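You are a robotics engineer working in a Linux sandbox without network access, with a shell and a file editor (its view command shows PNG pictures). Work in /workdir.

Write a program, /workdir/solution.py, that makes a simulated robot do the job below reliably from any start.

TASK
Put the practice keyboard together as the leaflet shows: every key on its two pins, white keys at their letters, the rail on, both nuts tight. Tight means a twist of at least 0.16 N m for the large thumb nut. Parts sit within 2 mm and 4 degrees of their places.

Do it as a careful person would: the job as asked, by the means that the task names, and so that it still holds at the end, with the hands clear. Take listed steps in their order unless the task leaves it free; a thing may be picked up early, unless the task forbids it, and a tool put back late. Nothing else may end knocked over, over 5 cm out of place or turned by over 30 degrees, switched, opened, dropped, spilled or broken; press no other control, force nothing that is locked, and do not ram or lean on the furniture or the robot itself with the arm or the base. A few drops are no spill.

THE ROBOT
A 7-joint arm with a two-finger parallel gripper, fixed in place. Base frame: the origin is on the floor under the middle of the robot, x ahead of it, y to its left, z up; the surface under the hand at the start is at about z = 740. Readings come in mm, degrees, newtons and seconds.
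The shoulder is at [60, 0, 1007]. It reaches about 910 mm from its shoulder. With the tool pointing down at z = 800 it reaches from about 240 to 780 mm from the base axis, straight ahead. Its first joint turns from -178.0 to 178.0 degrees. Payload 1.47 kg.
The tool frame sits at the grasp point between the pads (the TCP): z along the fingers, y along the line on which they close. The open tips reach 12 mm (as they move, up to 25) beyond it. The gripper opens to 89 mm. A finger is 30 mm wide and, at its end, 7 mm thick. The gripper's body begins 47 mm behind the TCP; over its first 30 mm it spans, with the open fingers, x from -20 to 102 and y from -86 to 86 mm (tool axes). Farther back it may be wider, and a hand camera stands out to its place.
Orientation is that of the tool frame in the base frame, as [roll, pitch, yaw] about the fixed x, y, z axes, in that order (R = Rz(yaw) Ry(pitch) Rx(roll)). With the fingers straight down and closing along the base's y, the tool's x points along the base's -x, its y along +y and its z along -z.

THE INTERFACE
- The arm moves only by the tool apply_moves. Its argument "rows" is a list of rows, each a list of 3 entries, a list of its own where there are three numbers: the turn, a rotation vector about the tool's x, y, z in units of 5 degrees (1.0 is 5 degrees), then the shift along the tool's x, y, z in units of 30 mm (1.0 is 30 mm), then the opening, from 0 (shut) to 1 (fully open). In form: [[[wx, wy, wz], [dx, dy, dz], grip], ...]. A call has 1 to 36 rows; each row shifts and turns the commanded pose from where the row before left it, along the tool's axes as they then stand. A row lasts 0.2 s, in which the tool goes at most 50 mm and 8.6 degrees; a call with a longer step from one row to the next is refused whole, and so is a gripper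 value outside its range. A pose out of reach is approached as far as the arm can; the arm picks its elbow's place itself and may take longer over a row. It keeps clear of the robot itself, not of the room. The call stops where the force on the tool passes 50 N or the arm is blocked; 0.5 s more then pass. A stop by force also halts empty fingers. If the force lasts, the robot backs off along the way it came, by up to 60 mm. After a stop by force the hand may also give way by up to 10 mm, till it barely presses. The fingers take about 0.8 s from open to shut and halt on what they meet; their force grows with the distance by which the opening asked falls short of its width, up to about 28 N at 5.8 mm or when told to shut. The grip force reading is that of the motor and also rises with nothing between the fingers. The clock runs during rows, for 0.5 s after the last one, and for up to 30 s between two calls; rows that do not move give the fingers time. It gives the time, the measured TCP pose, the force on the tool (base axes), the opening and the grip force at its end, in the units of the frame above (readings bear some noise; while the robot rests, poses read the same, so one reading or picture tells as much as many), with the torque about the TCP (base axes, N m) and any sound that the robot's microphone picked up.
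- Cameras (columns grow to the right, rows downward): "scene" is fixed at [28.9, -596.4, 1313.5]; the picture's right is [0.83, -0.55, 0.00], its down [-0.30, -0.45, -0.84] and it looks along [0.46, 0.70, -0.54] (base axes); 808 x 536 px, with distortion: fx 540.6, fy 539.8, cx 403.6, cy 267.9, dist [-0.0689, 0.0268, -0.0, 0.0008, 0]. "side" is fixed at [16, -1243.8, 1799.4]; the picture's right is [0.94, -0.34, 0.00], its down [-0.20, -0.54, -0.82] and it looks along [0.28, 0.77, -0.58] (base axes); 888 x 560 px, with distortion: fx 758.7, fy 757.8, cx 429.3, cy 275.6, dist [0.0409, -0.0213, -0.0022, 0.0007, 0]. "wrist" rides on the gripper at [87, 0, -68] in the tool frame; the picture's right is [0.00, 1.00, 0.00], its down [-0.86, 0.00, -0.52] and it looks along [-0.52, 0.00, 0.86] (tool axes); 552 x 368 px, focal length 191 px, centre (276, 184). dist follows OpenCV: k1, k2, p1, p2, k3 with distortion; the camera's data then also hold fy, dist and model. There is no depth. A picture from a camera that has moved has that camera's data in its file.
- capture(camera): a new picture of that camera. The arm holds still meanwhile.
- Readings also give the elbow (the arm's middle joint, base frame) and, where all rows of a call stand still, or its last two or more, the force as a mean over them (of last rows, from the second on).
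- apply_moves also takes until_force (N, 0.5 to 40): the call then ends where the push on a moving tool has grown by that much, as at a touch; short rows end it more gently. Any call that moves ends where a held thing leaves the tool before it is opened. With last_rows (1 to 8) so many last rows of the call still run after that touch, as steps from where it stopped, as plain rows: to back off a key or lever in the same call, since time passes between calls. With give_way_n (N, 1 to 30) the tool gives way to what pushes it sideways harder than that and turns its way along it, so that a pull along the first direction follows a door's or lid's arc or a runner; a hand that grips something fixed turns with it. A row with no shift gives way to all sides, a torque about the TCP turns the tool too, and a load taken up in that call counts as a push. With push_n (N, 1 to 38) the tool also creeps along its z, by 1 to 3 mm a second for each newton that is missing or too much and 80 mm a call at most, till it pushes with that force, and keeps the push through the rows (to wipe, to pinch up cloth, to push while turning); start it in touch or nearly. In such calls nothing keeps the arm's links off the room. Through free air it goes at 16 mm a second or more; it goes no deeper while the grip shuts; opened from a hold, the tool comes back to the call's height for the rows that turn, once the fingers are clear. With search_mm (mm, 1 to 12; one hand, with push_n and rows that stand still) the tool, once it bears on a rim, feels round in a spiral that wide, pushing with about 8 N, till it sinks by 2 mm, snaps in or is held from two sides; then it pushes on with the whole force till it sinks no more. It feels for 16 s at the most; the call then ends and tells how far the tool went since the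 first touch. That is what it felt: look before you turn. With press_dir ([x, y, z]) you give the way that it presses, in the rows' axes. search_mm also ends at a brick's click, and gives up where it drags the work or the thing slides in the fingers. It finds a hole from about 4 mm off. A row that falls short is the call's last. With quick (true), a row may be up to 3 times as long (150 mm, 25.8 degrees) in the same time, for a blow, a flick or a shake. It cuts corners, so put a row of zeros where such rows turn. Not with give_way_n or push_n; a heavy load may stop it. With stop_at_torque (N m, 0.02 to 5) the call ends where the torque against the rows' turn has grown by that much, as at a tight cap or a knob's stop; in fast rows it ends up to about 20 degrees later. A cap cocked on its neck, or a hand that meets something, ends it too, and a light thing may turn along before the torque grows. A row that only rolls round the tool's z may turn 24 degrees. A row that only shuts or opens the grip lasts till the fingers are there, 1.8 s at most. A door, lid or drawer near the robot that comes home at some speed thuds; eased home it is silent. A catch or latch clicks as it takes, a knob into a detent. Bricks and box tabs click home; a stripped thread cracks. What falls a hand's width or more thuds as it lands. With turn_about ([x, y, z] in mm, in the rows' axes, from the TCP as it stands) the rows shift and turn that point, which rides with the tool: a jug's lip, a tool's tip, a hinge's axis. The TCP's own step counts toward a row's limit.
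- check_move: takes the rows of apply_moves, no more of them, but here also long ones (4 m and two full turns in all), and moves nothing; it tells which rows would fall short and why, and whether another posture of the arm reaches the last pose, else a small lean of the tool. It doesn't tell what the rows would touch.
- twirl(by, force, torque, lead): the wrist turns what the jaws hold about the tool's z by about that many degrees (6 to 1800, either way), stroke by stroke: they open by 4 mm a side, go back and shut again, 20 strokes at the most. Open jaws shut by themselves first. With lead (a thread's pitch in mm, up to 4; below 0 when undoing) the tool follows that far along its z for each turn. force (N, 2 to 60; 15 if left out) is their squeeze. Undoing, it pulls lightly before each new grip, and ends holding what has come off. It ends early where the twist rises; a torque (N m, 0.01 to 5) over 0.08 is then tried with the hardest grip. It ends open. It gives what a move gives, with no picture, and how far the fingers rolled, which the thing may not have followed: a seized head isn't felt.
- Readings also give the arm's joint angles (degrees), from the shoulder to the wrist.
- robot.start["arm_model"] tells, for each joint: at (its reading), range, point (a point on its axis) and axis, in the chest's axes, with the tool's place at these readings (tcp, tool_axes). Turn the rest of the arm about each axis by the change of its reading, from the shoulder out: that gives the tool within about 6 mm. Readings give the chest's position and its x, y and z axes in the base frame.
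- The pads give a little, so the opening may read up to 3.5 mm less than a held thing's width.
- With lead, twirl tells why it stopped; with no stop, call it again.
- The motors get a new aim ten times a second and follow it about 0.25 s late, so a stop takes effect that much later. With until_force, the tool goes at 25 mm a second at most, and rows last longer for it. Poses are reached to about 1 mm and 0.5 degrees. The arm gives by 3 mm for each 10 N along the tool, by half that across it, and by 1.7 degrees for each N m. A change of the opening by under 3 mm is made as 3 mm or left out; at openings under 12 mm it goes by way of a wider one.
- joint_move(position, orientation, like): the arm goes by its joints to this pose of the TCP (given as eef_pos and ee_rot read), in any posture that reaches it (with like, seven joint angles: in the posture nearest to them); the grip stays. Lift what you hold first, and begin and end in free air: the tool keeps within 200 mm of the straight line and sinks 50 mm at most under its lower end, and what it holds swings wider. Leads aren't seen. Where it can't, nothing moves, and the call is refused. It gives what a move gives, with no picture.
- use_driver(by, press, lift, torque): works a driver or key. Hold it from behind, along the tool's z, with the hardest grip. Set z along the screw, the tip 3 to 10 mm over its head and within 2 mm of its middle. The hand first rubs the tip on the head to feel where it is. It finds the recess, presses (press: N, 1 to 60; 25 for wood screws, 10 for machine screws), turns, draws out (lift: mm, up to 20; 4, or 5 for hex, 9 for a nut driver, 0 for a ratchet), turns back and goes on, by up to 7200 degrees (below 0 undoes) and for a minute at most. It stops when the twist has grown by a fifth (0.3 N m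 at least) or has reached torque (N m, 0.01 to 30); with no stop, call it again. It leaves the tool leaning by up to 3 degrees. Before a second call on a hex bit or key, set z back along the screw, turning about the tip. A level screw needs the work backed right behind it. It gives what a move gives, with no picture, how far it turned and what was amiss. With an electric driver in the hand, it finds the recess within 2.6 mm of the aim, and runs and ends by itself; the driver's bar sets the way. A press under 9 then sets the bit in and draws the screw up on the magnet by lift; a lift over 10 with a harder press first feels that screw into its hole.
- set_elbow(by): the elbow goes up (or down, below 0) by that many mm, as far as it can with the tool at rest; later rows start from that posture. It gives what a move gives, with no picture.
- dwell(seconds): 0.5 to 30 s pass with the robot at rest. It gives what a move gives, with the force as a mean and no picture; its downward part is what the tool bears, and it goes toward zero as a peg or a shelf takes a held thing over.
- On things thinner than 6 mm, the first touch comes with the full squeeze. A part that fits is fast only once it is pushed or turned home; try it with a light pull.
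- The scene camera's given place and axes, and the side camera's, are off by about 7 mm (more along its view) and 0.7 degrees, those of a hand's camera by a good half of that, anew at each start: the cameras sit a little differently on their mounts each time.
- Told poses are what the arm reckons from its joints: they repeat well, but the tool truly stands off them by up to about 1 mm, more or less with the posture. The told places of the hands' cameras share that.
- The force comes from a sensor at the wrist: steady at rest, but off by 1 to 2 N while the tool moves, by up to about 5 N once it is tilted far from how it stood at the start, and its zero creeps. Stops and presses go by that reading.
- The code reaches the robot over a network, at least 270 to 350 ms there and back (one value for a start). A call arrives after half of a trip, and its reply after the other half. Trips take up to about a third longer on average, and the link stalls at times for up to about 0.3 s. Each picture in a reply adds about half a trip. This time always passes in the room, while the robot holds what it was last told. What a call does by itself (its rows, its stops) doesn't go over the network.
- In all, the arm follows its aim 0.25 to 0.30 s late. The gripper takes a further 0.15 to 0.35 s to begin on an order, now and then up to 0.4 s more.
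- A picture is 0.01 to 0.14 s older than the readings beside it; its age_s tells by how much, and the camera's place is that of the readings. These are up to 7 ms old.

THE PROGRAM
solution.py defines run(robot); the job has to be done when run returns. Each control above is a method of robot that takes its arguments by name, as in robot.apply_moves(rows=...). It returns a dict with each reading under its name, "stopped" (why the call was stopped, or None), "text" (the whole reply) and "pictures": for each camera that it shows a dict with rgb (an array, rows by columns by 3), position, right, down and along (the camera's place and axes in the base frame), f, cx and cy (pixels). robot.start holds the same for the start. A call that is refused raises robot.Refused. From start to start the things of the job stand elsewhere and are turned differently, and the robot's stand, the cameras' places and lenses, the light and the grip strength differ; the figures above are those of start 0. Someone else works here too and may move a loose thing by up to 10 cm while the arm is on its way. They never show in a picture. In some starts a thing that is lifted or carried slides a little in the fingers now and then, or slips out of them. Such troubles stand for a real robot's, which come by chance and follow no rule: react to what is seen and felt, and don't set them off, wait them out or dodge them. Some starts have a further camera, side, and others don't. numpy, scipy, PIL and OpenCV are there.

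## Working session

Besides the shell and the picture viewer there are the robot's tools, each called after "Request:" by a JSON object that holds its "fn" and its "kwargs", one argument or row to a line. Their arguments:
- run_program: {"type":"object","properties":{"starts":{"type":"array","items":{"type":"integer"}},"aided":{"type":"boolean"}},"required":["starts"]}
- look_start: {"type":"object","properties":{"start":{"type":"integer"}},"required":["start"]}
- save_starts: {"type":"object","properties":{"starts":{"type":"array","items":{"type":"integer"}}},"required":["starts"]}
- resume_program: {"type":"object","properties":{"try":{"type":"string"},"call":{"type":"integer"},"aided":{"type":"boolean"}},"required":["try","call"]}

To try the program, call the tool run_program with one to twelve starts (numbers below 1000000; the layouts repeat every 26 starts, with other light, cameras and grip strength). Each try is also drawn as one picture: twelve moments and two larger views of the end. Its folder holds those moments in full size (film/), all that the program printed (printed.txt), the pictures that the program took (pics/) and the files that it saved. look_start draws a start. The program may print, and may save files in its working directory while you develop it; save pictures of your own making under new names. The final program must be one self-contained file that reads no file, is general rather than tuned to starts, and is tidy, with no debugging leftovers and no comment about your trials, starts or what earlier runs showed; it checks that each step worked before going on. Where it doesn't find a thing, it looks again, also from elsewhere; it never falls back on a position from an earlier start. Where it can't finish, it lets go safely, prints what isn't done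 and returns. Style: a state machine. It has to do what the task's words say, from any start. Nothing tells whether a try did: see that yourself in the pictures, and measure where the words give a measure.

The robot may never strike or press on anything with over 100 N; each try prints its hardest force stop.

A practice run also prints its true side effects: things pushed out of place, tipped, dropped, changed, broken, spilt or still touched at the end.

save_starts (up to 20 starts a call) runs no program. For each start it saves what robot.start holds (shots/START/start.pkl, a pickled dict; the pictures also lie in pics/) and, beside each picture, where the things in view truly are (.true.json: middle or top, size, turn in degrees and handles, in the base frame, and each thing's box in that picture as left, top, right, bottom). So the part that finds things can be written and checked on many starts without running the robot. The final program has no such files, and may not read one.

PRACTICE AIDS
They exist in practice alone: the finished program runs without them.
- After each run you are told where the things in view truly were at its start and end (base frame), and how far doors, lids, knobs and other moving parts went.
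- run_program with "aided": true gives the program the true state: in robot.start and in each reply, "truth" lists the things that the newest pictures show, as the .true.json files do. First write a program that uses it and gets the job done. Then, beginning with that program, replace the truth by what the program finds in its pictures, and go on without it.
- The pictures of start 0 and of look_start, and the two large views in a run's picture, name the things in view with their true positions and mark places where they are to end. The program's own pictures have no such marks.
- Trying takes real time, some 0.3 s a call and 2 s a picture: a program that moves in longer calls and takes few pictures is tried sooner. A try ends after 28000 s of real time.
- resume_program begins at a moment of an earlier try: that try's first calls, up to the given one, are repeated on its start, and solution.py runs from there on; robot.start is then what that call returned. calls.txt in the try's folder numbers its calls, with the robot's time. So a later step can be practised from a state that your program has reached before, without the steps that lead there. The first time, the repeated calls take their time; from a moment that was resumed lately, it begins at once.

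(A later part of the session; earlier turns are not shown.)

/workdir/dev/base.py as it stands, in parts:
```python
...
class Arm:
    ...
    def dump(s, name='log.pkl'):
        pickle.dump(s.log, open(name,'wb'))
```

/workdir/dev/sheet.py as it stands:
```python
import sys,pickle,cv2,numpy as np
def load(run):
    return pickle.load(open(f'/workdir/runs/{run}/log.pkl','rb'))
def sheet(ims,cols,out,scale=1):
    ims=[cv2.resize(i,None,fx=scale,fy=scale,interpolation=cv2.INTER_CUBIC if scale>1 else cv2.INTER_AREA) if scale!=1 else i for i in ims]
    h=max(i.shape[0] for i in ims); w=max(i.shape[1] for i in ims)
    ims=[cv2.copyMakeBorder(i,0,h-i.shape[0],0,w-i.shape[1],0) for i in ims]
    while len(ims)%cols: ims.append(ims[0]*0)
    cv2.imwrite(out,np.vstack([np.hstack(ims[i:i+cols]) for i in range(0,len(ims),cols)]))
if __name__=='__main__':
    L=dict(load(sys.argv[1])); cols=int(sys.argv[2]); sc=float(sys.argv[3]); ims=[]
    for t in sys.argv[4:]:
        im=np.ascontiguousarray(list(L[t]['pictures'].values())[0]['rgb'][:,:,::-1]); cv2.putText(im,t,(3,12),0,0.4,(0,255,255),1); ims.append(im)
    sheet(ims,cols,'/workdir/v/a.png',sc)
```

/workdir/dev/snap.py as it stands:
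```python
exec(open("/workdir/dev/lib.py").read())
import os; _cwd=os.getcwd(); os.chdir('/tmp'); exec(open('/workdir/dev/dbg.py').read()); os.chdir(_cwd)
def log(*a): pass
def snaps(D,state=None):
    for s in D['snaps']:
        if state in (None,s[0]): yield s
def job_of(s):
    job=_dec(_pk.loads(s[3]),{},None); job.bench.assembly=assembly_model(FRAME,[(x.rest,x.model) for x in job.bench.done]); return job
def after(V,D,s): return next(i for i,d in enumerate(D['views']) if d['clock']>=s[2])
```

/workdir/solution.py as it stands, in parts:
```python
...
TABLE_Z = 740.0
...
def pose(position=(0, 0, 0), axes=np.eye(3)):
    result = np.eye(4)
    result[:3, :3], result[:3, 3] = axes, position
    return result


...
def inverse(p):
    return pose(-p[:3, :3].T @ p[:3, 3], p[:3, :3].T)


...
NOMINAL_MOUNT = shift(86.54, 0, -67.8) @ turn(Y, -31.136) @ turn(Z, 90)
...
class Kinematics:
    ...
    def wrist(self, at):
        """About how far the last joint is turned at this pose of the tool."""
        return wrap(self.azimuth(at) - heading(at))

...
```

```bash
cd /workdir/dev; cat src/d_arm.py
```

```text
# --------------------------------------------------------------------------------------------------- arm


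class Kinematics:
    """The arm's joints, to tell what it reaches with its elbow up."""

    def __init__(self, start):
        model, axes = start["arm_model"], np.array(start["chest axes"])
        self.zero, self.limits = np.radians(model["at"]), np.radians(model["range"])
        self.points = np.array(model["point"]) @ axes + start["chest position"]
        self.axes = np.array(model["axis"]) @ axes
        self.axes /= np.linalg.norm(self.axes, axis=1, keepdims=True)
        self.tool, self.shoulder = tool_pose(start), self.points[1]

    def azimuth(self, at):
        return math.degrees(math.atan2(at[1, 3] - self.shoulder[1], at[0, 3] - self.shoulder[0]))

    def wrist(self, at):
        """About how far the last joint is turned at this pose of the tool."""
        return wrap(self.azimuth(at) - heading(at))

    def halfway(self, a, b):
        """The pose between two others that lies on the way round which the wrist can go."""
        swept = self.azimuth(b) - self.azimuth(a) - self.wrist(b) + self.wrist(a)
        level = pose(b[:3, 3], (turn(Z, -swept) @ b)[:3, :3])
        middle = blend(a, level, 0.5)
        return pose(middle[:3, 3], (turn(Z, swept / 2) @ middle)[:3, :3])

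    def forward(self, joints):
        chain, points, axes = np.eye(4), [], []
        turns = Rotation.from_rotvec(self.axes * (joints - self.zero)[:, None]).as_matrix()
        for point, axis, turned in zip(self.points, self.axes, turns):
            points.append(place(chain, point))
            axes.append(chain[:3, :3] @ axis)
            chain = chain @ pose(point - turned @ point, turned)
        return chain @ self.tool, np.array(points), np.array(axes)

    def solve(self, target):
        """The joint angles for a pose of the tool, or None if it is out of easy reach."""
        joints, free = np.radians([self.azimuth(target), 12, 0, 108, 0, 58, self.wrist(target)]), [0, 1, 3, 4, 5, 6]
        for _ in range(25):
            tool, points, axes = self.forward(joints)
            error = np.r_[(target[:3, 3] - tool[:3, 3]) / 300,
                          Rotation.from_matrix(target[:3, :3] @ tool[:3, :3].T).as_rotvec()]
            if np.abs(error).max() < 1e-3:
                inside = (joints > self.limits[:, 0] + 0.1).all() and (joints < self.limits[:, 1] - 0.1).all()
                return np.degrees(joints) if inside and joints[3] > math.radians(40) else None
            jacobian = np.vstack([np.cross(axes, tool[:3, 3] - points).T / 300, axes.T])[:, free]
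            step = jacobian.T @ np.linalg.solve(jacobian @ jacobian.T + 1e-4 * np.eye(6), error)
            joints[free] += step * min(1.0, 0.4 / np.abs(step).max())
        return None

    def reaches(self, *targets):
        return all(self.solve(target) is not None for target in targets)


def tool_pose(reading):
    return pose(reading["eef_pos"], Rotation.from_euler("xyz", reading["ee_rot"], degrees=True).as_matrix())


def blend(a, b, share):
    """The pose that lies this share of the way from a to b."""
    return a @ twist(between(a, b) * share)


class Arm:
    """Moves the tool between poses, and keeps track of the pose that was last commanded."""

    def __init__(self, robot):
        self.robot, self.reading = robot, robot.start
        self.kinematics = Kinematics(robot.start)
        self.aim, self.asked = self.tool, FULL_OPENING
        self.mount = NOMINAL_MOUNT

    @property
    def tool(self):
        return tool_pose(self.reading)

    @property
    def opening(self):
        return self.reading["opening"]

    @property
    def force(self):
        return np.array(self.reading["contact_force"])

    @property
    def down(self):
        """The way down, in the tool's axes."""
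        return (-self.aim[2, :3]).tolist()

    def follow(self, poses, **options):
        """Runs one row for each pose. Tells whether all of them ran."""
        for first in range(0, len(poses), 36):
            path = [self.aim, *poses[first:first + 36]]
            steps = [between(a, b) for a, b in zip(path, path[1:])]
            rows = [[(step[3:] / 5).tolist(), (step[:3] / 30).tolist(), self.asked / FULL_OPENING] for step in steps]
            self.reading = self.robot.apply_moves(rows=rows, **options)
            self.aim = path[-1]
            if self.reading["stopped"] or self.strayed():
                fine = [blend(a, b, share) for a, b in zip(path, path[1:]) for share in np.linspace(0, 1, 11)]
                self.aim = min(fine, key=lambda at: np.linalg.norm(between(at, self.tool)))
                if self.strayed():
                    self.aim = self.tool
                return False
        return True

    def strayed(self):
        miss = between(self.aim, self.tool)
        return np.linalg.norm(miss[:3]) > 3 or np.linalg.norm(miss[3:]) > 2

    def move(self, *targets, step=48.0):
        """Goes along straight lines through the poses, slowing down at each."""
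        poses = []
        for a, b in zip([self.aim, *targets], targets):
            way = between(a, b)
            count = math.ceil(1.5 * max(np.linalg.norm(way[:3]) / step, np.linalg.norm(way[3:]) / 8.4, 0.1))
            poses += [blend(a, b, share * share * (3 - 2 * share)) for share in np.arange(1, count + 1) / count] + [b]
        return self.follow(poses)

    def feel(self, target, force, step=3.0):
        """Creeps toward a pose till it is there or touches something. Tells whether it got there."""
        count = max(1, math.ceil(np.linalg.norm(between(self.aim, target)[:3]) / step))
        poses = [blend(self.aim, target, share) for share in np.arange(1, count + 1) / count]
        return self.follow(poses, until_force=force)

    def search(self, force, width):
        """Presses straight down, feels round for the hole, and pushes on till it sinks no more."""
        self.follow([self.aim] * 3, push_n=force, search_mm=width, press_dir=self.down)
        self.aim = self.tool

    def rub(self, target, force):
        """Goes to a pose at the same height, pushing down all the way."""
        self.follow([blend(self.aim, target, share) for share in np.arange(1, 9) / 8], push_n=force,
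                    press_dir=self.down)
        self.aim = raised(self.aim, self.tool[2, 3] - self.aim[2, 3])

    def twirl(self, torque):
        """Screws on what lies between the fingers, for some strokes. Tells how far they rolled, and whether the
        twist rose to this torque."""
        self.reading = self.robot.twirl(by=1800, force=15, torque=torque, lead=NUT_LEAD)
        self.aim, self.asked = self.tool, self.opening
        log("  twirl", self.reading["fingers rolled"], self.reading["strokes"], self.tool[2, 3], self.opening)
        return self.reading["fingers rolled"], "rose to the torque" in (self.reading["stopped"] or "")

    def rise(self, height):
        """Goes straight up till the TCP is at least this high over the table."""
        missing = TABLE_Z + height - self.aim[2, 3]
        return missing <= 0 or self.move(raised(self.aim, missing), step=25)

    def wait(self):
        self.follow([self.aim] * 4)

    def grip(self, opening):
        """Sets the opening, and waits till the fingers are there or press on something."""
        self.asked = opening
        for _ in range(3):
            self.follow([self.aim] * 2)
            if abs(self.opening - opening) < 2 or (self.opening > opening and self.reading["grip_force"] > 15):
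                break

    def swing(self, target, keep_posture=False):
        """Goes to a pose by the joints, which also sets the commanded pose exactly. The elbow ends up, or stays."""
        joints = None if keep_posture else self.kinematics.solve(target)
        try:
            self.reading = self.robot.joint_move(
                position=target[:3, 3].tolist(),
                orientation=Rotation.from_matrix(target[:3, :3]).as_euler("xyz", degrees=True).tolist(),
                like=self.reading["joint angles"] if joints is None else joints.tolist())
        except self.robot.Refused:
            return self.move(target)
        self.aim = self.tool if self.reading["stopped"] else target
        return not self.reading["stopped"]

    def look(self):
        picture = self.robot.capture(camera="wrist")["pictures"]["wrist"]
        axes = np.array([picture["right"], picture["down"], picture["along"]]).T @ NOMINAL_MOUNT[:3, :3].T
        tool = pose(self.reading["eef_pos"], Rotation.from_matrix(axes).as_matrix())
        return View(picture, tool, self.opening, self.mount)
```

Request:
{"fn": "run_program", "kwargs": {
  "starts": [128,388,389,390,391,392,393,394,395,396,397,398]
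}}

```text
start 128: the program ran to its end; ended at 927 s after 329 calls; force stops 0; side effects: none; picture: runs/065_start128/film.png
truly, at the start (base frame, mm): key frame middle [360.0, 387.0, 779.0], turned -53.0 degrees; white c key middle [514.0, 176.0, 753.0], turned -38.0 degrees; black key middle [193.0, 514.0, 755.0], turned -45.0 degrees; white d key middle [83.0, 755.0, 753.0], turned -33.0 degrees; black key middle [668.0, 35.0, 755.0], turned -52.0 degrees; white e key middle [102.0, 562.0, 753.0], turned -44.0 degrees; white f key middle [597.0, 110.0, 753.0], turned -45.0 degrees; black key middle [414.0, 221.0, 755.0], turned -44.0 degrees; white g key middle [197.0, 466.0, 753.0], turned -46.0 degrees; black key middle [547.0, 135.0, 755.0], turned -44.0 degrees; white a key middle [476.0, 218.0, 753.0], turned -45.0 degrees; black key middle [65.0, 588.0, 755.0], turned -49.0 degrees; white b key middle [136.0, 508.0, 753.0], turned -46.0 degrees; key stop rail middle [277.0, 710.0, 747.0], turned -44.0 degrees; large thumb nut middle [569.0, 456.0, 746.0], turned -95.0 degrees; large thumb nut middle [650.0, 306.0, 746.0], turned -67.0 degrees
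truly, at the end (base frame, mm): key frame middle [360.0, 387.0, 779.0], turned -53.0 degrees; white c key middle [320.0, 445.0, 781.0], turned -53.0 degrees; black key middle [363.0, 430.0, 783.0], turned -53.0 degrees; white d key middle [334.0, 427.0, 781.0], turned -53.0 degrees; black key middle [420.0, 354.0, 783.0], turned -53.0 degrees; white e key middle [348.0, 408.0, 781.0], turned -53.0 degrees; white f key middle [362.0, 389.0, 781.0], turned -53.0 degrees; black key middle [346.0, 453.0, 783.0], turned -53.0 degrees; white g key middle [376.0, 370.0, 781.0], turned -53.0 degrees; black key middle [387.0, 397.0, 783.0], turned -53.0 degrees; white a key middle [390.0, 351.0, 781.0], turned -53.0 degrees; black key middle [404.0, 376.0, 783.0], turned -53.0 degrees; white b key middle [404.0, 332.0, 781.0], turned -53.0 degrees; key stop rail middle [352.0, 380.0, 798.0], turned -53.0 degrees; large thumb nut middle [294.0, 457.0, 811.0], turned -96.0 degrees; large thumb nut middle [409.0, 304.0, 811.0], turned -81.0 degrees

start 388: the program ran to its end; ended at 920 s after 320 calls; force stops 0; side effects: none; picture: runs/065_start388/film.png
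truly, at the start (base frame, mm): key frame middle [360.0, 387.0, 779.0], turned -53.0 degrees; white c key middle [514.0, 176.0, 753.0], turned -38.0 degrees; black key middle [193.0, 514.0, 755.0], turned -45.0 degrees; white d key middle [83.0, 755.0, 753.0], turned -33.0 degrees; black key middle [668.0, 35.0, 755.0], turned -52.0 degrees; white e key middle [102.0, 562.0, 753.0], turned -44.0 degrees; white f key middle [597.0, 110.0, 753.0], turned -45.0 degrees; black key middle [414.0, 221.0, 755.0], turned -44.0 degrees; white g key middle [197.0, 466.0, 753.0], turned -46.0 degrees; black key middle [547.0, 135.0, 755.0], turned -44.0 degrees; white a key middle [476.0, 218.0, 753.0], turned -45.0 degrees; black key middle [65.0, 588.0, 755.0], turned -49.0 degrees; white b key middle [136.0, 508.0, 753.0], turned -46.0 degrees; key stop rail middle [277.0, 710.0, 747.0], turned -44.0 degrees; large thumb nut middle [569.0, 456.0, 746.0], turned -95.0 degrees; large thumb nut middle [650.0, 306.0, 746.0], turned -67.0 degrees
truly, at the end (base frame, mm): key frame middle [360.0, 387.0, 779.0], turned -53.0 degrees; white c key middle [320.0, 445.0, 781.0], turned -53.0 degrees; black key middle [363.0, 430.0, 783.0], turned -53.0 degrees; white d key middle [334.0, 426.0, 781.0], turned -53.0 degrees; black key middle [420.0, 354.0, 783.0], turned -53.0 degrees; white e key middle [348.0, 407.0, 781.0], turned -53.0 degrees; white f key middle [362.0, 389.0, 781.0], turned -53.0 degrees; black key middle [346.0, 453.0, 783.0], turned -53.0 degrees; white g key middle [376.0, 370.0, 781.0], turned -53.0 degrees; black key middle [387.0, 397.0, 783.0], turned -53.0 degrees; white a key middle [390.0, 351.0, 781.0], turned -53.0 degrees; black key middle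 [404.0, 375.0, 783.0], turned -53.0 degrees; white b key middle [405.0, 332.0, 781.0], turned -53.0 degrees; key stop rail middle [351.0, 380.0, 798.0], turned -53.0 degrees; large thumb nut middle [294.0, 457.0, 811.0], turned -99.0 degrees; large thumb nut middle [409.0, 304.0, 811.0], turned -107.0 degrees

start 389: the program ran to its end; ended at 854 s after 290 calls; force stops 0; side effects: none; picture: runs/065_start389/film.png
truly, at the start (base frame, mm): key frame middle [425.0, 69.0, 779.0], turned -93.0 degrees; white c key middle [422.0, -195.0, 753.0], turned -87.0 degrees; black key middle [400.0, 289.0, 755.0], turned -90.0 degrees; white d key middle [469.0, 513.0, 753.0], turned -85.0 degrees; black key middle [431.0, -393.0, 755.0], turned -97.0 degrees; white e key middle [352.0, 386.0, 753.0], turned -95.0 degrees; white f key middle [468.0, -298.0, 753.0], turned -90.0 degrees; black key middle [460.0, -91.0, 755.0], turned -88.0 degrees; white g key middle [372.0, 230.0, 753.0], turned -86.0 degrees; black key middle [391.0, -251.0, 755.0], turned -88.0 degrees; white a key middle [385.0, -128.0, 753.0], turned -89.0 degrees; black key middle [411.0, 449.0, 755.0], turned -88.0 degrees; white b key middle [379.0, 333.0, 753.0], turned -91.0 degrees; key stop rail middle [590.0, 358.0, 747.0], turned -99.0 degrees; large thumb nut middle [611.0, -84.0, 746.0], turned -74.0 degrees; large thumb nut middle [661.0, -181.0, 746.0], turned -178.0 degrees
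truly, at the end (base frame, mm): key frame middle [425.0, 69.0, 779.0], turned -93.0 degrees; white c key middle [431.0, 139.0, 781.0], turned -93.0 degrees; black key middle [454.0, 101.0, 783.0], turned -93.0 degrees; white d key middle [430.0, 116.0, 781.0], turned -93.0 degrees; black key middle [450.0, 6.0, 783.0], turned -93.0 degrees; white e key middle [428.0, 92.0, 781.0], turned -93.0 degrees; white f key middle [427.0, 69.0, 781.0], turned -93.0 degrees; black key middle [456.0, 129.0, 783.0], turned -93.0 degrees; white g key middle [426.0, 46.0, 781.0], turned -93.0 degrees; black key middle [452.0, 59.0, 783.0], turned -93.0 degrees; white a key middle [425.0, 22.0, 781.0], turned -93.0 degrees; black key middle [451.0, 32.0, 783.0], turned -93.0 degrees; white b key middle [424.0, -2.0, 781.0], turned -93.0 degrees; key stop rail middle [414.0, 70.0, 798.0], turned -93.0 degrees; large thumb nut middle [418.0, 165.0, 811.0], turned -79.0 degrees; large thumb nut middle [409.0, -26.0, 811.0], turned -173.0 degrees

start 390: the program ran to its end; ended at 885 s after 306 calls; force stops 0; side effects: none; picture: runs/065_start390/film.png
truly, at the start (base frame, mm): key frame middle [527.0, 119.0, 779.0], turned -98.0 degrees; white c key middle [479.0, -132.0, 753.0], turned -88.0 degrees; black key middle [521.0, 317.0, 755.0], turned -88.0 degrees; white d key middle [452.0, 573.0, 753.0], turned -72.0 degrees; black key middle [461.0, -299.0, 755.0], turned -94.0 degrees; white e key middle [475.0, 436.0, 753.0], turned -90.0 degrees; white f key middle [556.0, -238.0, 753.0], turned -86.0 degrees; black key middle [468.0, -36.0, 755.0], turned -89.0 degrees; white g key middle [495.0, 277.0, 753.0], turned -89.0 degrees; black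 key middle [494.0, -183.0, 755.0], turned -89.0 degrees; white a key middle [451.0, -77.0, 753.0], turned -92.0 degrees; black key middle [485.0, 472.0, 755.0], turned -92.0 degrees; white b key middle [460.0, 369.0, 753.0], turned -89.0 degrees; key stop rail middle [706.0, 456.0, 747.0], turned -130.0 degrees; large thumb nut middle [632.0, -45.0, 746.0], turned 37.0 degrees; large thumb nut middle [662.0, -171.0, 746.0], turned -28.0 degrees
truly, at the end (base frame, mm): key frame middle [526.0, 118.0, 779.0], turned -98.0 degrees; white c key middle [539.0, 188.0, 781.0], turned -98.0 degrees; black key middle [559.0, 147.0, 783.0], turned -98.0 degrees; white d key middle [536.0, 164.0, 781.0], turned -98.0 degrees; black key middle [545.0, 53.0, 783.0], turned -98.0 degrees; white e key middle [533.0, 141.0, 781.0], turned -98.0 degrees; white f key middle [529.0, 118.0, 781.0], turned -98.0 degrees; black key middle [563.0, 174.0, 783.0], turned -98.0 degrees; white g key middle [526.0, 95.0, 781.0], turned -98.0 degrees; black key middle [553.0, 106.0, 783.0], turned -98.0 degrees; white a key middle [522.0, 71.0, 781.0], turned -98.0 degrees; black key middle [549.0, 79.0, 783.0], turned -98.0 degrees; white b key middle [519.0, 48.0, 781.0], turned -98.0 degrees; key stop rail middle [516.0, 120.0, 798.0], turned -98.0 degrees; large thumb nut middle [529.0, 215.0, 811.0], turned -18.0 degrees; large thumb nut middle [502.0, 25.0, 811.0], turned -45.0 degrees

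start 391: the program ran to its end; ended at 935 s after 331 calls; force stops 0; side effects: none; picture: runs/065_start391/film.png
truly, at the start (base frame, mm): key frame middle [310.0, -287.0, 779.0], turned -133.0 degrees; white c key middle [123.0, -464.0, 753.0], turned -133.0 degrees; black key middle [449.0, -148.0, 755.0], turned -135.0 degrees; white d key middle [719.0, -32.0, 753.0], turned -160.0 degrees; black key middle [138.0, -716.0, 755.0], turned -140.0 degrees; white e key middle [523.0, -52.0, 753.0], turned -130.0 degrees; white f key middle [117.0, -615.0, 753.0], turned -135.0 degrees; black key middle [201.0, -390.0, 755.0], turned -140.0 degrees; white g key middle [451.0, -211.0, 753.0], turned -134.0 degrees; black key middle [129.0, -541.0, 755.0], turned -130.0 degrees; white a key middle [174.0, -440.0, 753.0], turned -138.0 degrees; black key middle [610.0, -58.0, 755.0], turned -137.0 degrees; white b key middle [481.0, -110.0, 753.0], turned -136.0 degrees; key stop rail middle [610.0, -317.0, 747.0], turned 47.0 degrees; large thumb nut middle [305.0, -563.0, 746.0], turned -11.0 degrees; large thumb nut middle [304.0, -703.0, 746.0], turned -76.0 degrees
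truly, at the end (base frame, mm): key frame middle [310.0, -287.0, 779.0], turned -133.0 degrees; white c key middle [360.0, -237.0, 781.0], turned -133.0 degrees; black key middle [353.0, -282.0, 783.0], turned -133.0 degrees; white d key middle [344.0, -254.0, 781.0], turned -133.0 degrees; black key middle [289.0, -351.0, 783.0], turned -133.0 degrees; white e key middle [328.0, -271.0, 781.0], turned -133.0 degrees; white f key middle [312.0, -289.0, 781.0], turned -133.0 degrees; black key middle [372.0, -261.0, 783.0], turned -133.0 degrees; white g key middle [296.0, -306.0, 781.0], turned -133.0 degrees; black key middle [325.0, -312.0, 783.0], turned -133.0 degrees; white a key middle [280.0, -323.0, 781.0], turned -133.0 degrees; black key middle [307.0, -332.0, 783.0], turned -133.0 degrees; white b key middle [264.0, -340.0, 781.0], turned -133.0 degrees; key stop rail middle [302.0, -279.0, 798.0], turned 47.0 degrees; large thumb nut middle [367.0, -209.0, 811.0], turned -5.0 degrees; large thumb nut middle [237.0, -350.0, 811.0], turned -104.0 degrees

start 392: the program ran to its end; ended at 1072 s after 398 calls; force stops 0; side effects: none; picture: runs/065_start392/film.png
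truly, at the start (base frame, mm): key frame middle [359.0, 449.0, 779.0], turned -48.0 degrees; white c key middle [532.0, 263.0, 753.0], turned -50.0 degrees; black key middle [193.0, 585.0, 755.0], turned -45.0 degrees; white d key middle [6.0, 748.0, 753.0], turned -53.0 degrees; black key middle [650.0, 112.0, 755.0], turned -35.0 degrees; white e key middle [90.0, 626.0, 753.0], turned -45.0 degrees; white f key middle [617.0, 191.0, 753.0], turned -42.0 degrees; black key middle [449.0, 329.0, 755.0], turned -45.0 degrees; white g key middle [196.0, 533.0, 753.0], turned -47.0 degrees; black key middle [588.0, 222.0, 755.0], turned -46.0 degrees; white a key middle [460.0, 279.0, 753.0], turned -47.0 degrees; black key middle [30.0, 658.0, 755.0], turned -43.0 degrees; white b key middle [147.0, 597.0, 753.0], turned -42.0 degrees; key stop rail middle [277.0, 765.0, 747.0], turned -36.0 degrees; large thumb nut middle [611.0, 465.0, 746.0], turned -39.0 degrees; large thumb nut middle [677.0, 364.0, 746.0], turned -56.0 degrees
truly, at the end (base frame, mm): key frame middle [359.0, 449.0, 779.0], turned -48.0 degrees; white c key middle [314.0, 502.0, 781.0], turned -48.0 degrees; black key middle [358.0, 492.0, 783.0], turned -48.0 degrees; white d key middle [329.0, 485.0, 781.0], turned -48.0 degrees; black key middle [422.0, 422.0, 783.0], turned -48.0 degrees; white e key middle [346.0, 468.0, 781.0], turned -48.0 degrees; white f key middle [361.0, 450.0, 781.0], turned -48.0 degrees; black key middle [339.0, 513.0, 783.0], turned -48.0 degrees; white g key middle [377.0, 433.0, 781.0], turned -48.0 degrees; black key middle [385.0, 461.0, 783.0], turned -48.0 degrees; white a key middle [393.0, 415.0, 781.0], turned -48.0 degrees; black key middle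 [404.0, 441.0, 783.0], turned -48.0 degrees; white b key middle [409.0, 398.0, 781.0], turned -48.0 degrees; key stop rail middle [351.0, 441.0, 798.0], turned -48.0 degrees; large thumb nut middle [286.0, 512.0, 811.0], turned -108.0 degrees; large thumb nut middle [416.0, 370.0, 811.0], turned -40.0 degrees

start 393: the program ran to its end; ended at 986 s after 356 calls; force stops 0; side effects: none; picture: runs/065_start393/film.png
truly, at the start (base frame, mm): key frame middle [320.0, 344.0, 779.0], turned -41.0 degrees; white c key middle [504.0, 173.0, 753.0], turned -48.0 degrees; black key middle [162.0, 473.0, 755.0], turned -49.0 degrees; white d key middle [73.0, 747.0, 753.0], turned -45.0 degrees; black key middle [718.0, 104.0, 755.0], turned -61.0 degrees; white e key middle [103.0, 566.0, 753.0], turned -47.0 degrees; white f key middle [579.0, 78.0, 753.0], turned -43.0 degrees; black key middle [420.0, 231.0, 755.0], turned -48.0 degrees; white g key middle [198.0, 436.0, 753.0], turned -48.0 degrees; black key middle [587.0, 176.0, 755.0], turned -45.0 degrees; white a key middle [459.0, 206.0, 753.0], turned -44.0 degrees; black key middle [114.0, 677.0, 755.0], turned -58.0 degrees; white b key middle [123.0, 509.0, 753.0], turned -49.0 degrees; key stop rail middle [319.0, 755.0, 747.0], turned -155.0 degrees; large thumb nut middle [576.0, 332.0, 746.0], turned 65.0 degrees; large thumb nut middle [700.0, 286.0, 746.0], turned -39.0 degrees
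truly, at the end (base frame, mm): key frame middle [320.0, 344.0, 779.0], turned -41.0 degrees; white c key middle [269.0, 393.0, 781.0], turned -41.0 degrees; black key middle [314.0, 387.0, 783.0], turned -41.0 degrees; white d key middle [286.0, 377.0, 781.0], turned -41.0 degrees; black key middle [385.0, 324.0, 783.0], turned -41.0 degrees; white e key middle [304.0, 362.0, 781.0], turned -41.0 degrees; white f key middle [322.0, 346.0, 781.0], turned -41.0 degrees; black key middle [293.0, 405.0, 783.0], turned -41.0 degrees; white g key middle [339.0, 330.0, 781.0], turned -41.0 degrees; black key middle [345.0, 360.0, 783.0], turned -41.0 degrees; white a key middle [357.0, 315.0, 781.0], turned -42.0 degrees; black key middle [365.0, 342.0, 783.0], turned -42.0 degrees; white b key middle [374.0, 299.0, 781.0], turned -41.0 degrees; key stop rail middle [313.0, 336.0, 798.0], turned -41.0 degrees; large thumb nut middle [241.0, 399.0, 811.0], turned 68.0 degrees; large thumb nut middle [385.0, 272.0, 811.0], turned -32.0 degrees

start 394: the program ran to its end; ended at 971 s after 356 calls; force stops 0; side effects: none; picture: runs/065_start394/film.png
truly, at the start (base frame, mm): key frame middle [323.0, 414.0, 779.0], turned -49.0 degrees; white c key middle [467.0, 181.0, 753.0], turned -46.0 degrees; black key middle [129.0, 529.0, 755.0], turned -43.0 degrees; white d key middle [-12.0, 702.0, 753.0], turned -35.0 degrees; black key middle [678.0, 97.0, 755.0], turned -50.0 degrees; white e key middle [77.0, 616.0, 753.0], turned -42.0 degrees; white f key middle [585.0, 148.0, 753.0], turned -39.0 degrees; black key middle [449.0, 320.0, 755.0], turned -42.0 degrees; white g key middle [175.0, 506.0, 753.0], turned -47.0 degrees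; black key middle [551.0, 186.0, 755.0], turned -47.0 degrees; white a key middle [419.0, 219.0, 753.0], turned -42.0 degrees; black key middle [26.0, 629.0, 755.0], turned -47.0 degrees; white b key middle [87.0, 555.0, 753.0], turned -44.0 degrees; key stop rail middle [220.0, 702.0, 747.0], turned -45.0 degrees; large thumb nut middle [577.0, 388.0, 746.0], turned 123.0 degrees; large thumb nut middle [651.0, 354.0, 746.0], turned -140.0 degrees
truly, at the end (base frame, mm): key frame middle [323.0, 414.0, 779.0], turned -49.0 degrees; white c key middle [279.0, 469.0, 781.0], turned -49.0 degrees; black key middle [323.0, 458.0, 783.0], turned -49.0 degrees; white d key middle [294.0, 451.0, 781.0], turned -49.0 degrees; black key middle [385.0, 385.0, 783.0], turned -49.0 degrees; white e key middle [310.0, 434.0, 781.0], turned -49.0 degrees; white f key middle [325.0, 416.0, 781.0], turned -49.0 degrees; black key middle [304.0, 479.0, 783.0], turned -49.0 degrees; white g key middle [340.0, 398.0, 781.0], turned -49.0 degrees; black key middle [350.0, 426.0, 783.0], turned -49.0 degrees; white a key middle [355.0, 380.0, 781.0], turned -49.0 degrees; black key middle [367.0, 406.0, 783.0], turned -49.0 degrees; white b key middle [371.0, 362.0, 781.0], turned -49.0 degrees; key stop rail middle [315.0, 407.0, 798.0], turned -49.0 degrees; large thumb nut middle [252.0, 480.0, 811.0], turned 60.0 degrees; large thumb nut middle [377.0, 334.0, 811.0], turned -112.0 degrees

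start 395: the program ran to its end; ended at 1091 s after 424 calls; force stops 0; side effects: none; picture: runs/065_start395/film.png
truly, at the start (base frame, mm): key frame middle [452.0, 343.0, 779.0], turned -40.0 degrees; white c key middle [601.0, 103.0, 753.0], turned -42.0 degrees; black key middle [272.0, 455.0, 755.0], turned -44.0 degrees; white d key middle [86.0, 624.0, 753.0], turned -62.0 degrees; black key middle [807.0, 49.0, 755.0], turned 112.0 degrees; white e key middle [215.0, 551.0, 753.0], turned -46.0 degrees; white f key middle [674.0, 41.0, 753.0], turned -47.0 degrees; black key middle [604.0, 250.0, 755.0], turned -48.0 degrees; white g key middle [317.0, 449.0, 753.0], turned -45.0 degrees; black key middle [679.0, 122.0, 755.0], turned -43.0 degrees; white a key middle [590.0, 165.0, 753.0], turned -43.0 degrees; black key middle [134.0, 544.0, 755.0], turned -48.0 degrees; white b key middle [221.0, 497.0, 753.0], turned -46.0 degrees; key stop rail middle [367.0, 632.0, 747.0], turned -47.0 degrees; large thumb nut middle [740.0, 335.0, 746.0], turned -38.0 degrees; large thumb nut middle [767.0, 370.0, 746.0], turned 125.0 degrees
truly, at the end (base frame, mm): key frame middle [452.0, 343.0, 779.0], turned -40.0 degrees; white c key middle [400.0, 390.0, 781.0], turned -40.0 degrees; black key middle [445.0, 385.0, 783.0], turned -40.0 degrees; white d key middle [418.0, 375.0, 781.0], turned -40.0 degrees; black key middle [518.0, 324.0, 783.0], turned -40.0 degrees; white e key middle [436.0, 360.0, 781.0], turned -40.0 degrees; white f key middle [454.0, 345.0, 781.0], turned -40.0 degrees; black key middle [424.0, 404.0, 783.0], turned -40.0 degrees; white g key middle [472.0, 330.0, 781.0], turned -40.0 degrees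; black key middle [477.0, 359.0, 783.0], turned -40.0 degrees; white a key middle [490.0, 314.0, 781.0], turned -40.0 degrees; black key middle [498.0, 341.0, 783.0], turned -40.0 degrees; white b key middle [508.0, 299.0, 781.0], turned -40.0 degrees; key stop rail middle [445.0, 335.0, 798.0], turned -40.0 degrees; large thumb nut middle [372.0, 396.0, 811.0], turned -155.0 degrees; large thumb nut middle [519.0, 272.0, 811.0], turned -166.0 degrees

start 396: the program ran to its end; ended at 857 s after 303 calls; force stops 0; side effects: none; picture: runs/065_start396/film.png
truly, at the start (base frame, mm): key frame middle [370.0, 301.0, 779.0], turned -45.0 degrees; white c key middle [525.0, 133.0, 753.0], turned -43.0 degrees; black key middle [207.0, 459.0, 755.0], turned -50.0 degrees; white d key middle [40.0, 630.0, 753.0], turned -58.0 degrees; black key middle [670.0, -27.0, 755.0], turned -26.0 degrees; white e key middle [113.0, 523.0, 753.0], turned -48.0 degrees; white f key middle [599.0, 45.0, 753.0], turned -39.0 degrees; black key middle [484.0, 223.0, 755.0], turned -45.0 degrees; white g key middle [260.0, 414.0, 753.0], turned -54.0 degrees; black key middle [574.0, 124.0, 755.0], turned -47.0 degrees; white a key middle [504.0, 194.0, 753.0], turned -45.0 degrees; black key middle [107.0, 587.0, 755.0], turned -44.0 degrees; white b key middle [181.0, 511.0, 753.0], turned -42.0 degrees; key stop rail middle [415.0, 579.0, 747.0], turned -41.0 degrees; large thumb nut middle [647.0, 294.0, 746.0], turned 139.0 degrees; large thumb nut middle [704.0, 344.0, 746.0], turned 134.0 degrees
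truly, at the end (base frame, mm): key frame middle [370.0, 301.0, 779.0], turned -45.0 degrees; white c key middle [322.0, 353.0, 781.0], turned -45.0 degrees; black key middle [366.0, 344.0, 783.0], turned -45.0 degrees; white d key middle [338.0, 336.0, 781.0], turned -45.0 degrees; black key middle [433.0, 277.0, 783.0], turned -45.0 degrees; white e key middle [355.0, 320.0, 781.0], turned -45.0 degrees; white f key middle [372.0, 303.0, 781.0], turned -45.0 degrees; black key middle [346.0, 364.0, 783.0], turned -45.0 degrees; white g key middle [388.0, 286.0, 781.0], turned -45.0 degrees; black key middle [396.0, 315.0, 783.0], turned -45.0 degrees; white a key middle [405.0, 270.0, 781.0], turned -45.0 degrees; black key middle [414.0, 296.0, 783.0], turned -45.0 degrees; white b key middle [421.0, 253.0, 781.0], turned -45.0 degrees; key stop rail middle [362.0, 293.0, 798.0], turned -45.0 degrees; large thumb nut middle [294.0, 361.0, 811.0], turned 145.0 degrees; large thumb nut middle [430.0, 225.0, 811.0], turned -170.0 degrees

start 397: the program ran to its end; ended at 934 s after 327 calls; force stops 0; side effects: none; picture: runs/065_start397/film.png
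truly, at the start (base frame, mm): key frame middle [284.0, 397.0, 779.0], turned -42.0 degrees; white c key middle [506.0, 233.0, 753.0], turned -51.0 degrees; black key middle [76.0, 497.0, 755.0], turned -44.0 degrees; white d key middle [-8.0, 759.0, 753.0], turned -74.0 degrees; black key middle [686.0, 153.0, 755.0], turned -45.0 degrees; white e key middle [55.0, 600.0, 753.0], turned -41.0 degrees; white f key middle [521.0, 114.0, 753.0], turned -40.0 degrees; black key middle [403.0, 303.0, 755.0], turned -38.0 degrees; white g key middle [151.0, 505.0, 753.0], turned -41.0 degrees; black key middle [524.0, 184.0, 755.0], turned -45.0 degrees; white a key middle [460.0, 277.0, 753.0], turned -45.0 degrees; black key middle [47.0, 660.0, 755.0], turned -45.0 degrees; white b key middle [95.0, 573.0, 753.0], turned -46.0 degrees; key stop rail middle [319.0, 661.0, 747.0], turned -35.0 degrees; large thumb nut middle [523.0, 471.0, 746.0], turned -43.0 degrees; large thumb nut middle [617.0, 420.0, 746.0], turned 13.0 degrees
truly, at the end (base frame, mm): key frame middle [284.0, 397.0, 779.0], turned -42.0 degrees; white c key middle [234.0, 446.0, 781.0], turned -42.0 degrees; black key middle [279.0, 440.0, 783.0], turned -42.0 degrees; white d key middle [251.0, 430.0, 781.0], turned -42.0 degrees; black key middle [349.0, 376.0, 783.0], turned -42.0 degrees; white e key middle [269.0, 415.0, 781.0], turned -42.0 degrees; white f key middle [286.0, 399.0, 781.0], turned -42.0 degrees; black key middle [258.0, 459.0, 783.0], turned -42.0 degrees; white g key middle [304.0, 383.0, 781.0], turned -42.0 degrees; black key middle [309.0, 412.0, 783.0], turned -42.0 degrees; white a key middle [321.0, 368.0, 781.0], turned -42.0 degrees; black key middle [329.0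, 394.0, 783.0], turned -42.0 degrees; white b key middle [339.0, 352.0, 781.0], turned -42.0 degrees; key stop rail middle [278.0, 389.0, 798.0], turned -42.0 degrees; large thumb nut middle [206.0, 453.0, 811.0], turned -105.0 degrees; large thumb nut middle [348.0, 325.0, 811.0], turned 12.0 degrees

start 398: the program ran to its end; ended at 933 s after 334 calls; force stops 0; side effects: none; picture: runs/065_start398/film.png
truly, at the start (base frame, mm): key frame middle [386.0, 336.0, 779.0], turned -50.0 degrees; white c key middle [530.0, 132.0, 753.0], turned -48.0 degrees; black key middle [197.0, 427.0, 755.0], turned -46.0 degrees; white d key middle [30.0, 710.0, 753.0], turned -65.0 degrees; black key middle [671.0, 1.0, 755.0], turned -27.0 degrees; white e key middle [122.0, 542.0, 753.0], turned -46.0 degrees; white f key middle [610.0, 59.0, 753.0], turned -50.0 degrees; black key middle [466.0, 199.0, 755.0], turned -43.0 degrees; white g key middle [258.0, 427.0, 753.0], turned -43.0 degrees; black key middle [561.0, 99.0, 755.0], turned -43.0 degrees; white a key middle [502.0, 169.0, 753.0], turned -45.0 degrees; black key middle [37.0, 556.0, 755.0], turned -56.0 degrees; white b key middle [172.0, 501.0, 753.0], turned -37.0 degrees; key stop rail middle [334.0, 631.0, 747.0], turned -38.0 degrees; large thumb nut middle [709.0, 222.0, 746.0], turned 91.0 degrees; large thumb nut middle [696.0, 274.0, 746.0], turned -136.0 degrees
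truly, at the end (base frame, mm): key frame middle [386.0, 336.0, 779.0], turned -50.0 degrees; white c key middle [342.0, 392.0, 781.0], turned -50.0 degrees; black key middle [386.0, 379.0, 783.0], turned -50.0 degrees; white d key middle [357.0, 374.0, 781.0], turned -50.0 degrees; black key middle [447.0, 307.0, 783.0], turned -50.0 degrees; white e key middle [373.0, 356.0, 781.0], turned -50.0 degrees; white f key middle [388.0, 338.0, 781.0], turned -50.0 degrees; black key middle [368.0, 401.0, 783.0], turned -50.0 degrees; white g key middle [403.0, 320.0, 781.0], turned -50.0 degrees; black key middle [413.0, 348.0, 783.0], turned -50.0 degrees; white a key middle [418.0, 302.0, 781.0], turned -50.0 degrees; black key middle [430.0, 327.0, 783.0], turned -50.0 degrees; white b key middle [433.0, 284.0, 781.0], turned -50.0 degrees; key stop rail middle [378.0, 329.0, 798.0], turned -50.0 degrees; large thumb nut middle [439.0, 256.0, 811.0], turned 101.0 degrees; large thumb nut middle [316.0, 403.0, 811.0], turned -165.0 degrees
```

```bash
cd /workdir/dev; cat /workdir/runs/06[345]_*/printed.txt | sort | uniq -c; for d in /workdir/runs/06[345]_*; do cmp -s $d/solution.py /workdir/solution.py || echo differs $d; done; sed -n 1,22p /workdir/solution.py; grep -n -i "open(\|pickle\|truth\|trial\|debug\|start [0-9]\|print(" /workdir/solution.py; python - <<'E'
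exec(open('snap.py').read())
import json,collections
ev=[]
for d in sorted(glob.glob('/workdir/runs/06[345]_*')):
    run=d.split('/')[-1]; fs=sorted(glob.glob(d+'/pics/*wrist.json')); T=[]
    for f in fs:
        j=json.load(open(f)); cam=pose(j['position'],Rotation.from_matrix(np.array([j['right'],j['down'],j['along']]).T).as_matrix()); T.append(cam@inverse(NOMINAL_MOUNT))
    calls=[l.split() for l in open(d+'/calls.txt')]; caps=[int(c[0]) for c in calls if c[-1]=='capture']
    for i in range(12,len(T)):
        z=T[i][2,3]-TABLE_Z; tilt=np.degrees(np.arccos(-T[i][2,2]))
        if abs(z-260)<3 and abs(tilt-24)<1.2:
            zp=T[i-1][2,3]-TABLE_Z; n=caps[i-1]-caps[i-2]
            ev.append((run[4:],i,int(zp),n))
print(collections.Counter((('low' if e[2]<60 else 'high'),e[3]) for e in ev))
print([e for e in ev if e[3]>=5 or e[2]>=60])
pickle.dump(ev,open('/tmp/ev.pkl','wb'))
E
```

```text
"""Puts the practice keyboard together: black keys, white keys, the stop rail and the two thumb nuts.

Everything is found with the wrist camera. Parts are spotted by their colours and then measured by fitting
the edges of a model to the picture. Lengths are in mm and angles in degrees; poses are 4 x 4 matrices.
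"""
import math
from collections import Counter
from dataclasses import dataclass, field, replace
from enum import Enum, auto
from functools import cached_property, lru_cache
from itertools import product

import cv2
import numpy as np
from scipy.spatial.transform import Rotation

# ---------------------------------------------------------------------------------------------- geometry

X, Y, Z = np.eye(3)
TABLE_Z = 740.0
FULL_OPENING, TIP, FINGER_HALF = 88.8, 25.4, 15.0

752:    def footprint(self):
1251:        return sorted((way for way in ways if self.free[self.cells(part.footprint() + 2 * DRAG * way)].mean() > 0.6),
1277:            if not (self.free[self.cells(replace(part, at=spot).footprint())].mean() > 0.95
1329:            self.free[self.cells(part.footprint())] = True
1431:                print(f"Could not go on in {state.name}: {trouble}")
1626:            bench.free[bench.cells(replace(grasp.part, at=spot).footprint())] = False
1750:            print(f"Not sure to be tight: {step.title}")
1752:            print(f"Not done: {step.title}")
Counter({('low', 7): 21, ('low', 4): 10, ('low', 9): 5, ('high', 4): 3, ('high', 7): 2, ('high', 9): 1, ('low', 10): 1})
[('start365', 18, 42, 7), ('start367', 60, 44, 7), ('start367', 63, 45, 7), ('start369', 22, 43, 7), ('start371', 74, 29, 7), ('start373', 14, 42, 7), ('start373', 22, 77, 9), ('start373', 57, 44, 7), ('start375', 14, 42, 7), ('start378', 61, 104, 7), ('start386', 14, 43, 7), ('start386', 51, 44, 7), ('start387', 71, 31, 7), ('start387', 78, 28, 7), ('start387', 82, 27, 9), ('start387', 84, 113, 4), ('start387', 92, 41, 10), ('start391', 40, 44, 7), ('start392', 26, 43, 7), ('start392', 76, 31, 7), ('start392', 84, 31, 7), ('start393', 37, 102, 7), ('start394', 14, 42, 7), ('start395', 48, 45, 7), ('start395',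 58, 117, 4), ('start395', 73, 33, 7), ('start395', 77, 27, 9), ('start395', 80, 42, 7), ('start395', 84, 27, 9), ('start395', 87, 42, 9), ('start397', 17, 115, 4), ('start398', 56, 45, 7), ('start398', 59, 31, 9)]
```

```bash
cd /workdir/dev; python - <<'E'
import glob,cv2
from sheet import sheet
ims=[]
for r,idx in (('063_start373',(14,17,19,20,21,22)),('064_start378',(59,60,61)),('065_start393',(35,36,37)),('065_start398',(56,58,59)),('065_start395',(73,77,80))):
    fs=sorted(glob.glob(f'/workdir/runs/{r}/pics/*wrist.png'))
    for i in idx:
        im=cv2.resize(cv2.imread(fs[i]),None,fx=.55,fy=.55,interpolation=cv2.INTER_AREA); cv2.putText(im,f'{r[9:]} {i}',(3,14),0,.5,(0,255,255),1); ims.append(im)
sheet(ims,6,'/workdir/v/a.png')
E
```

```text
(no output)
```

View /workdir/v/a.png

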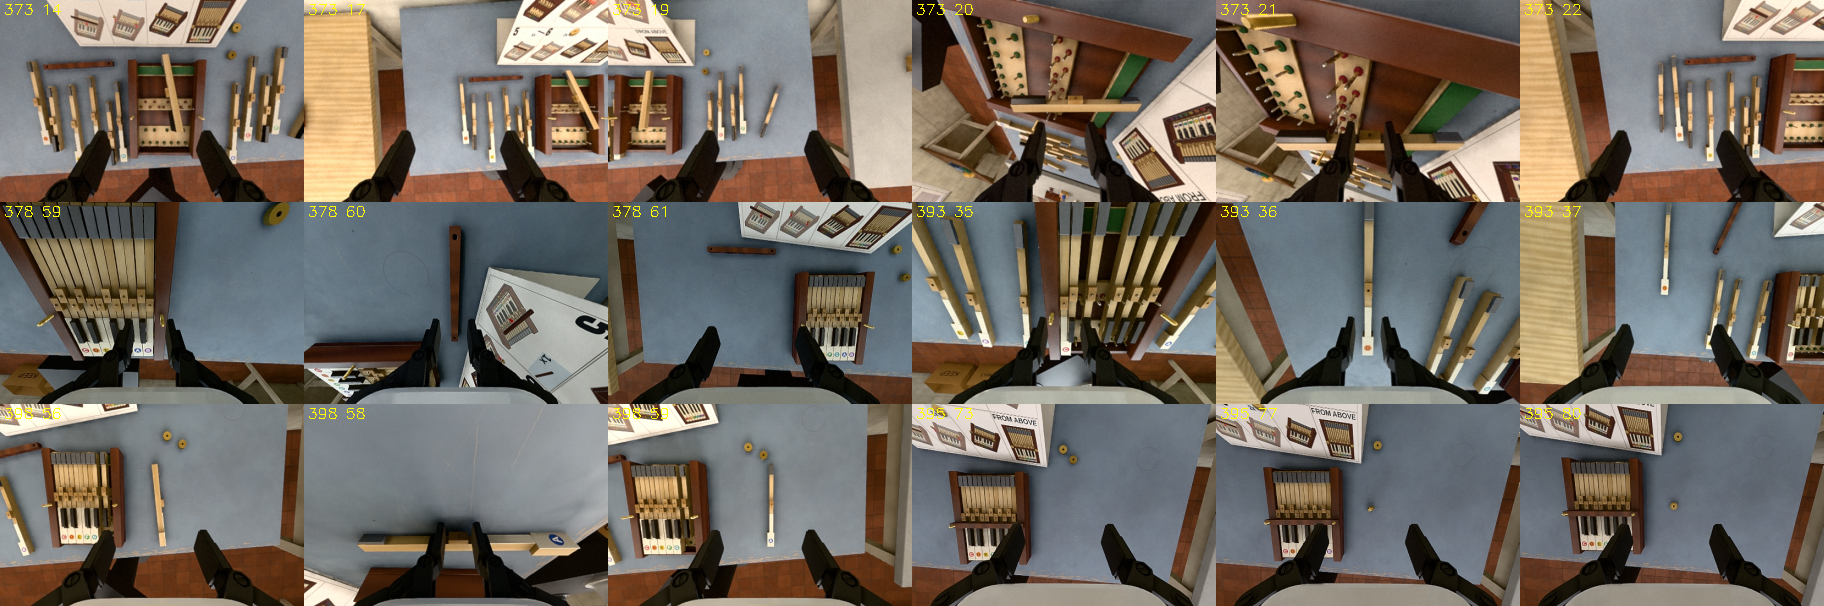

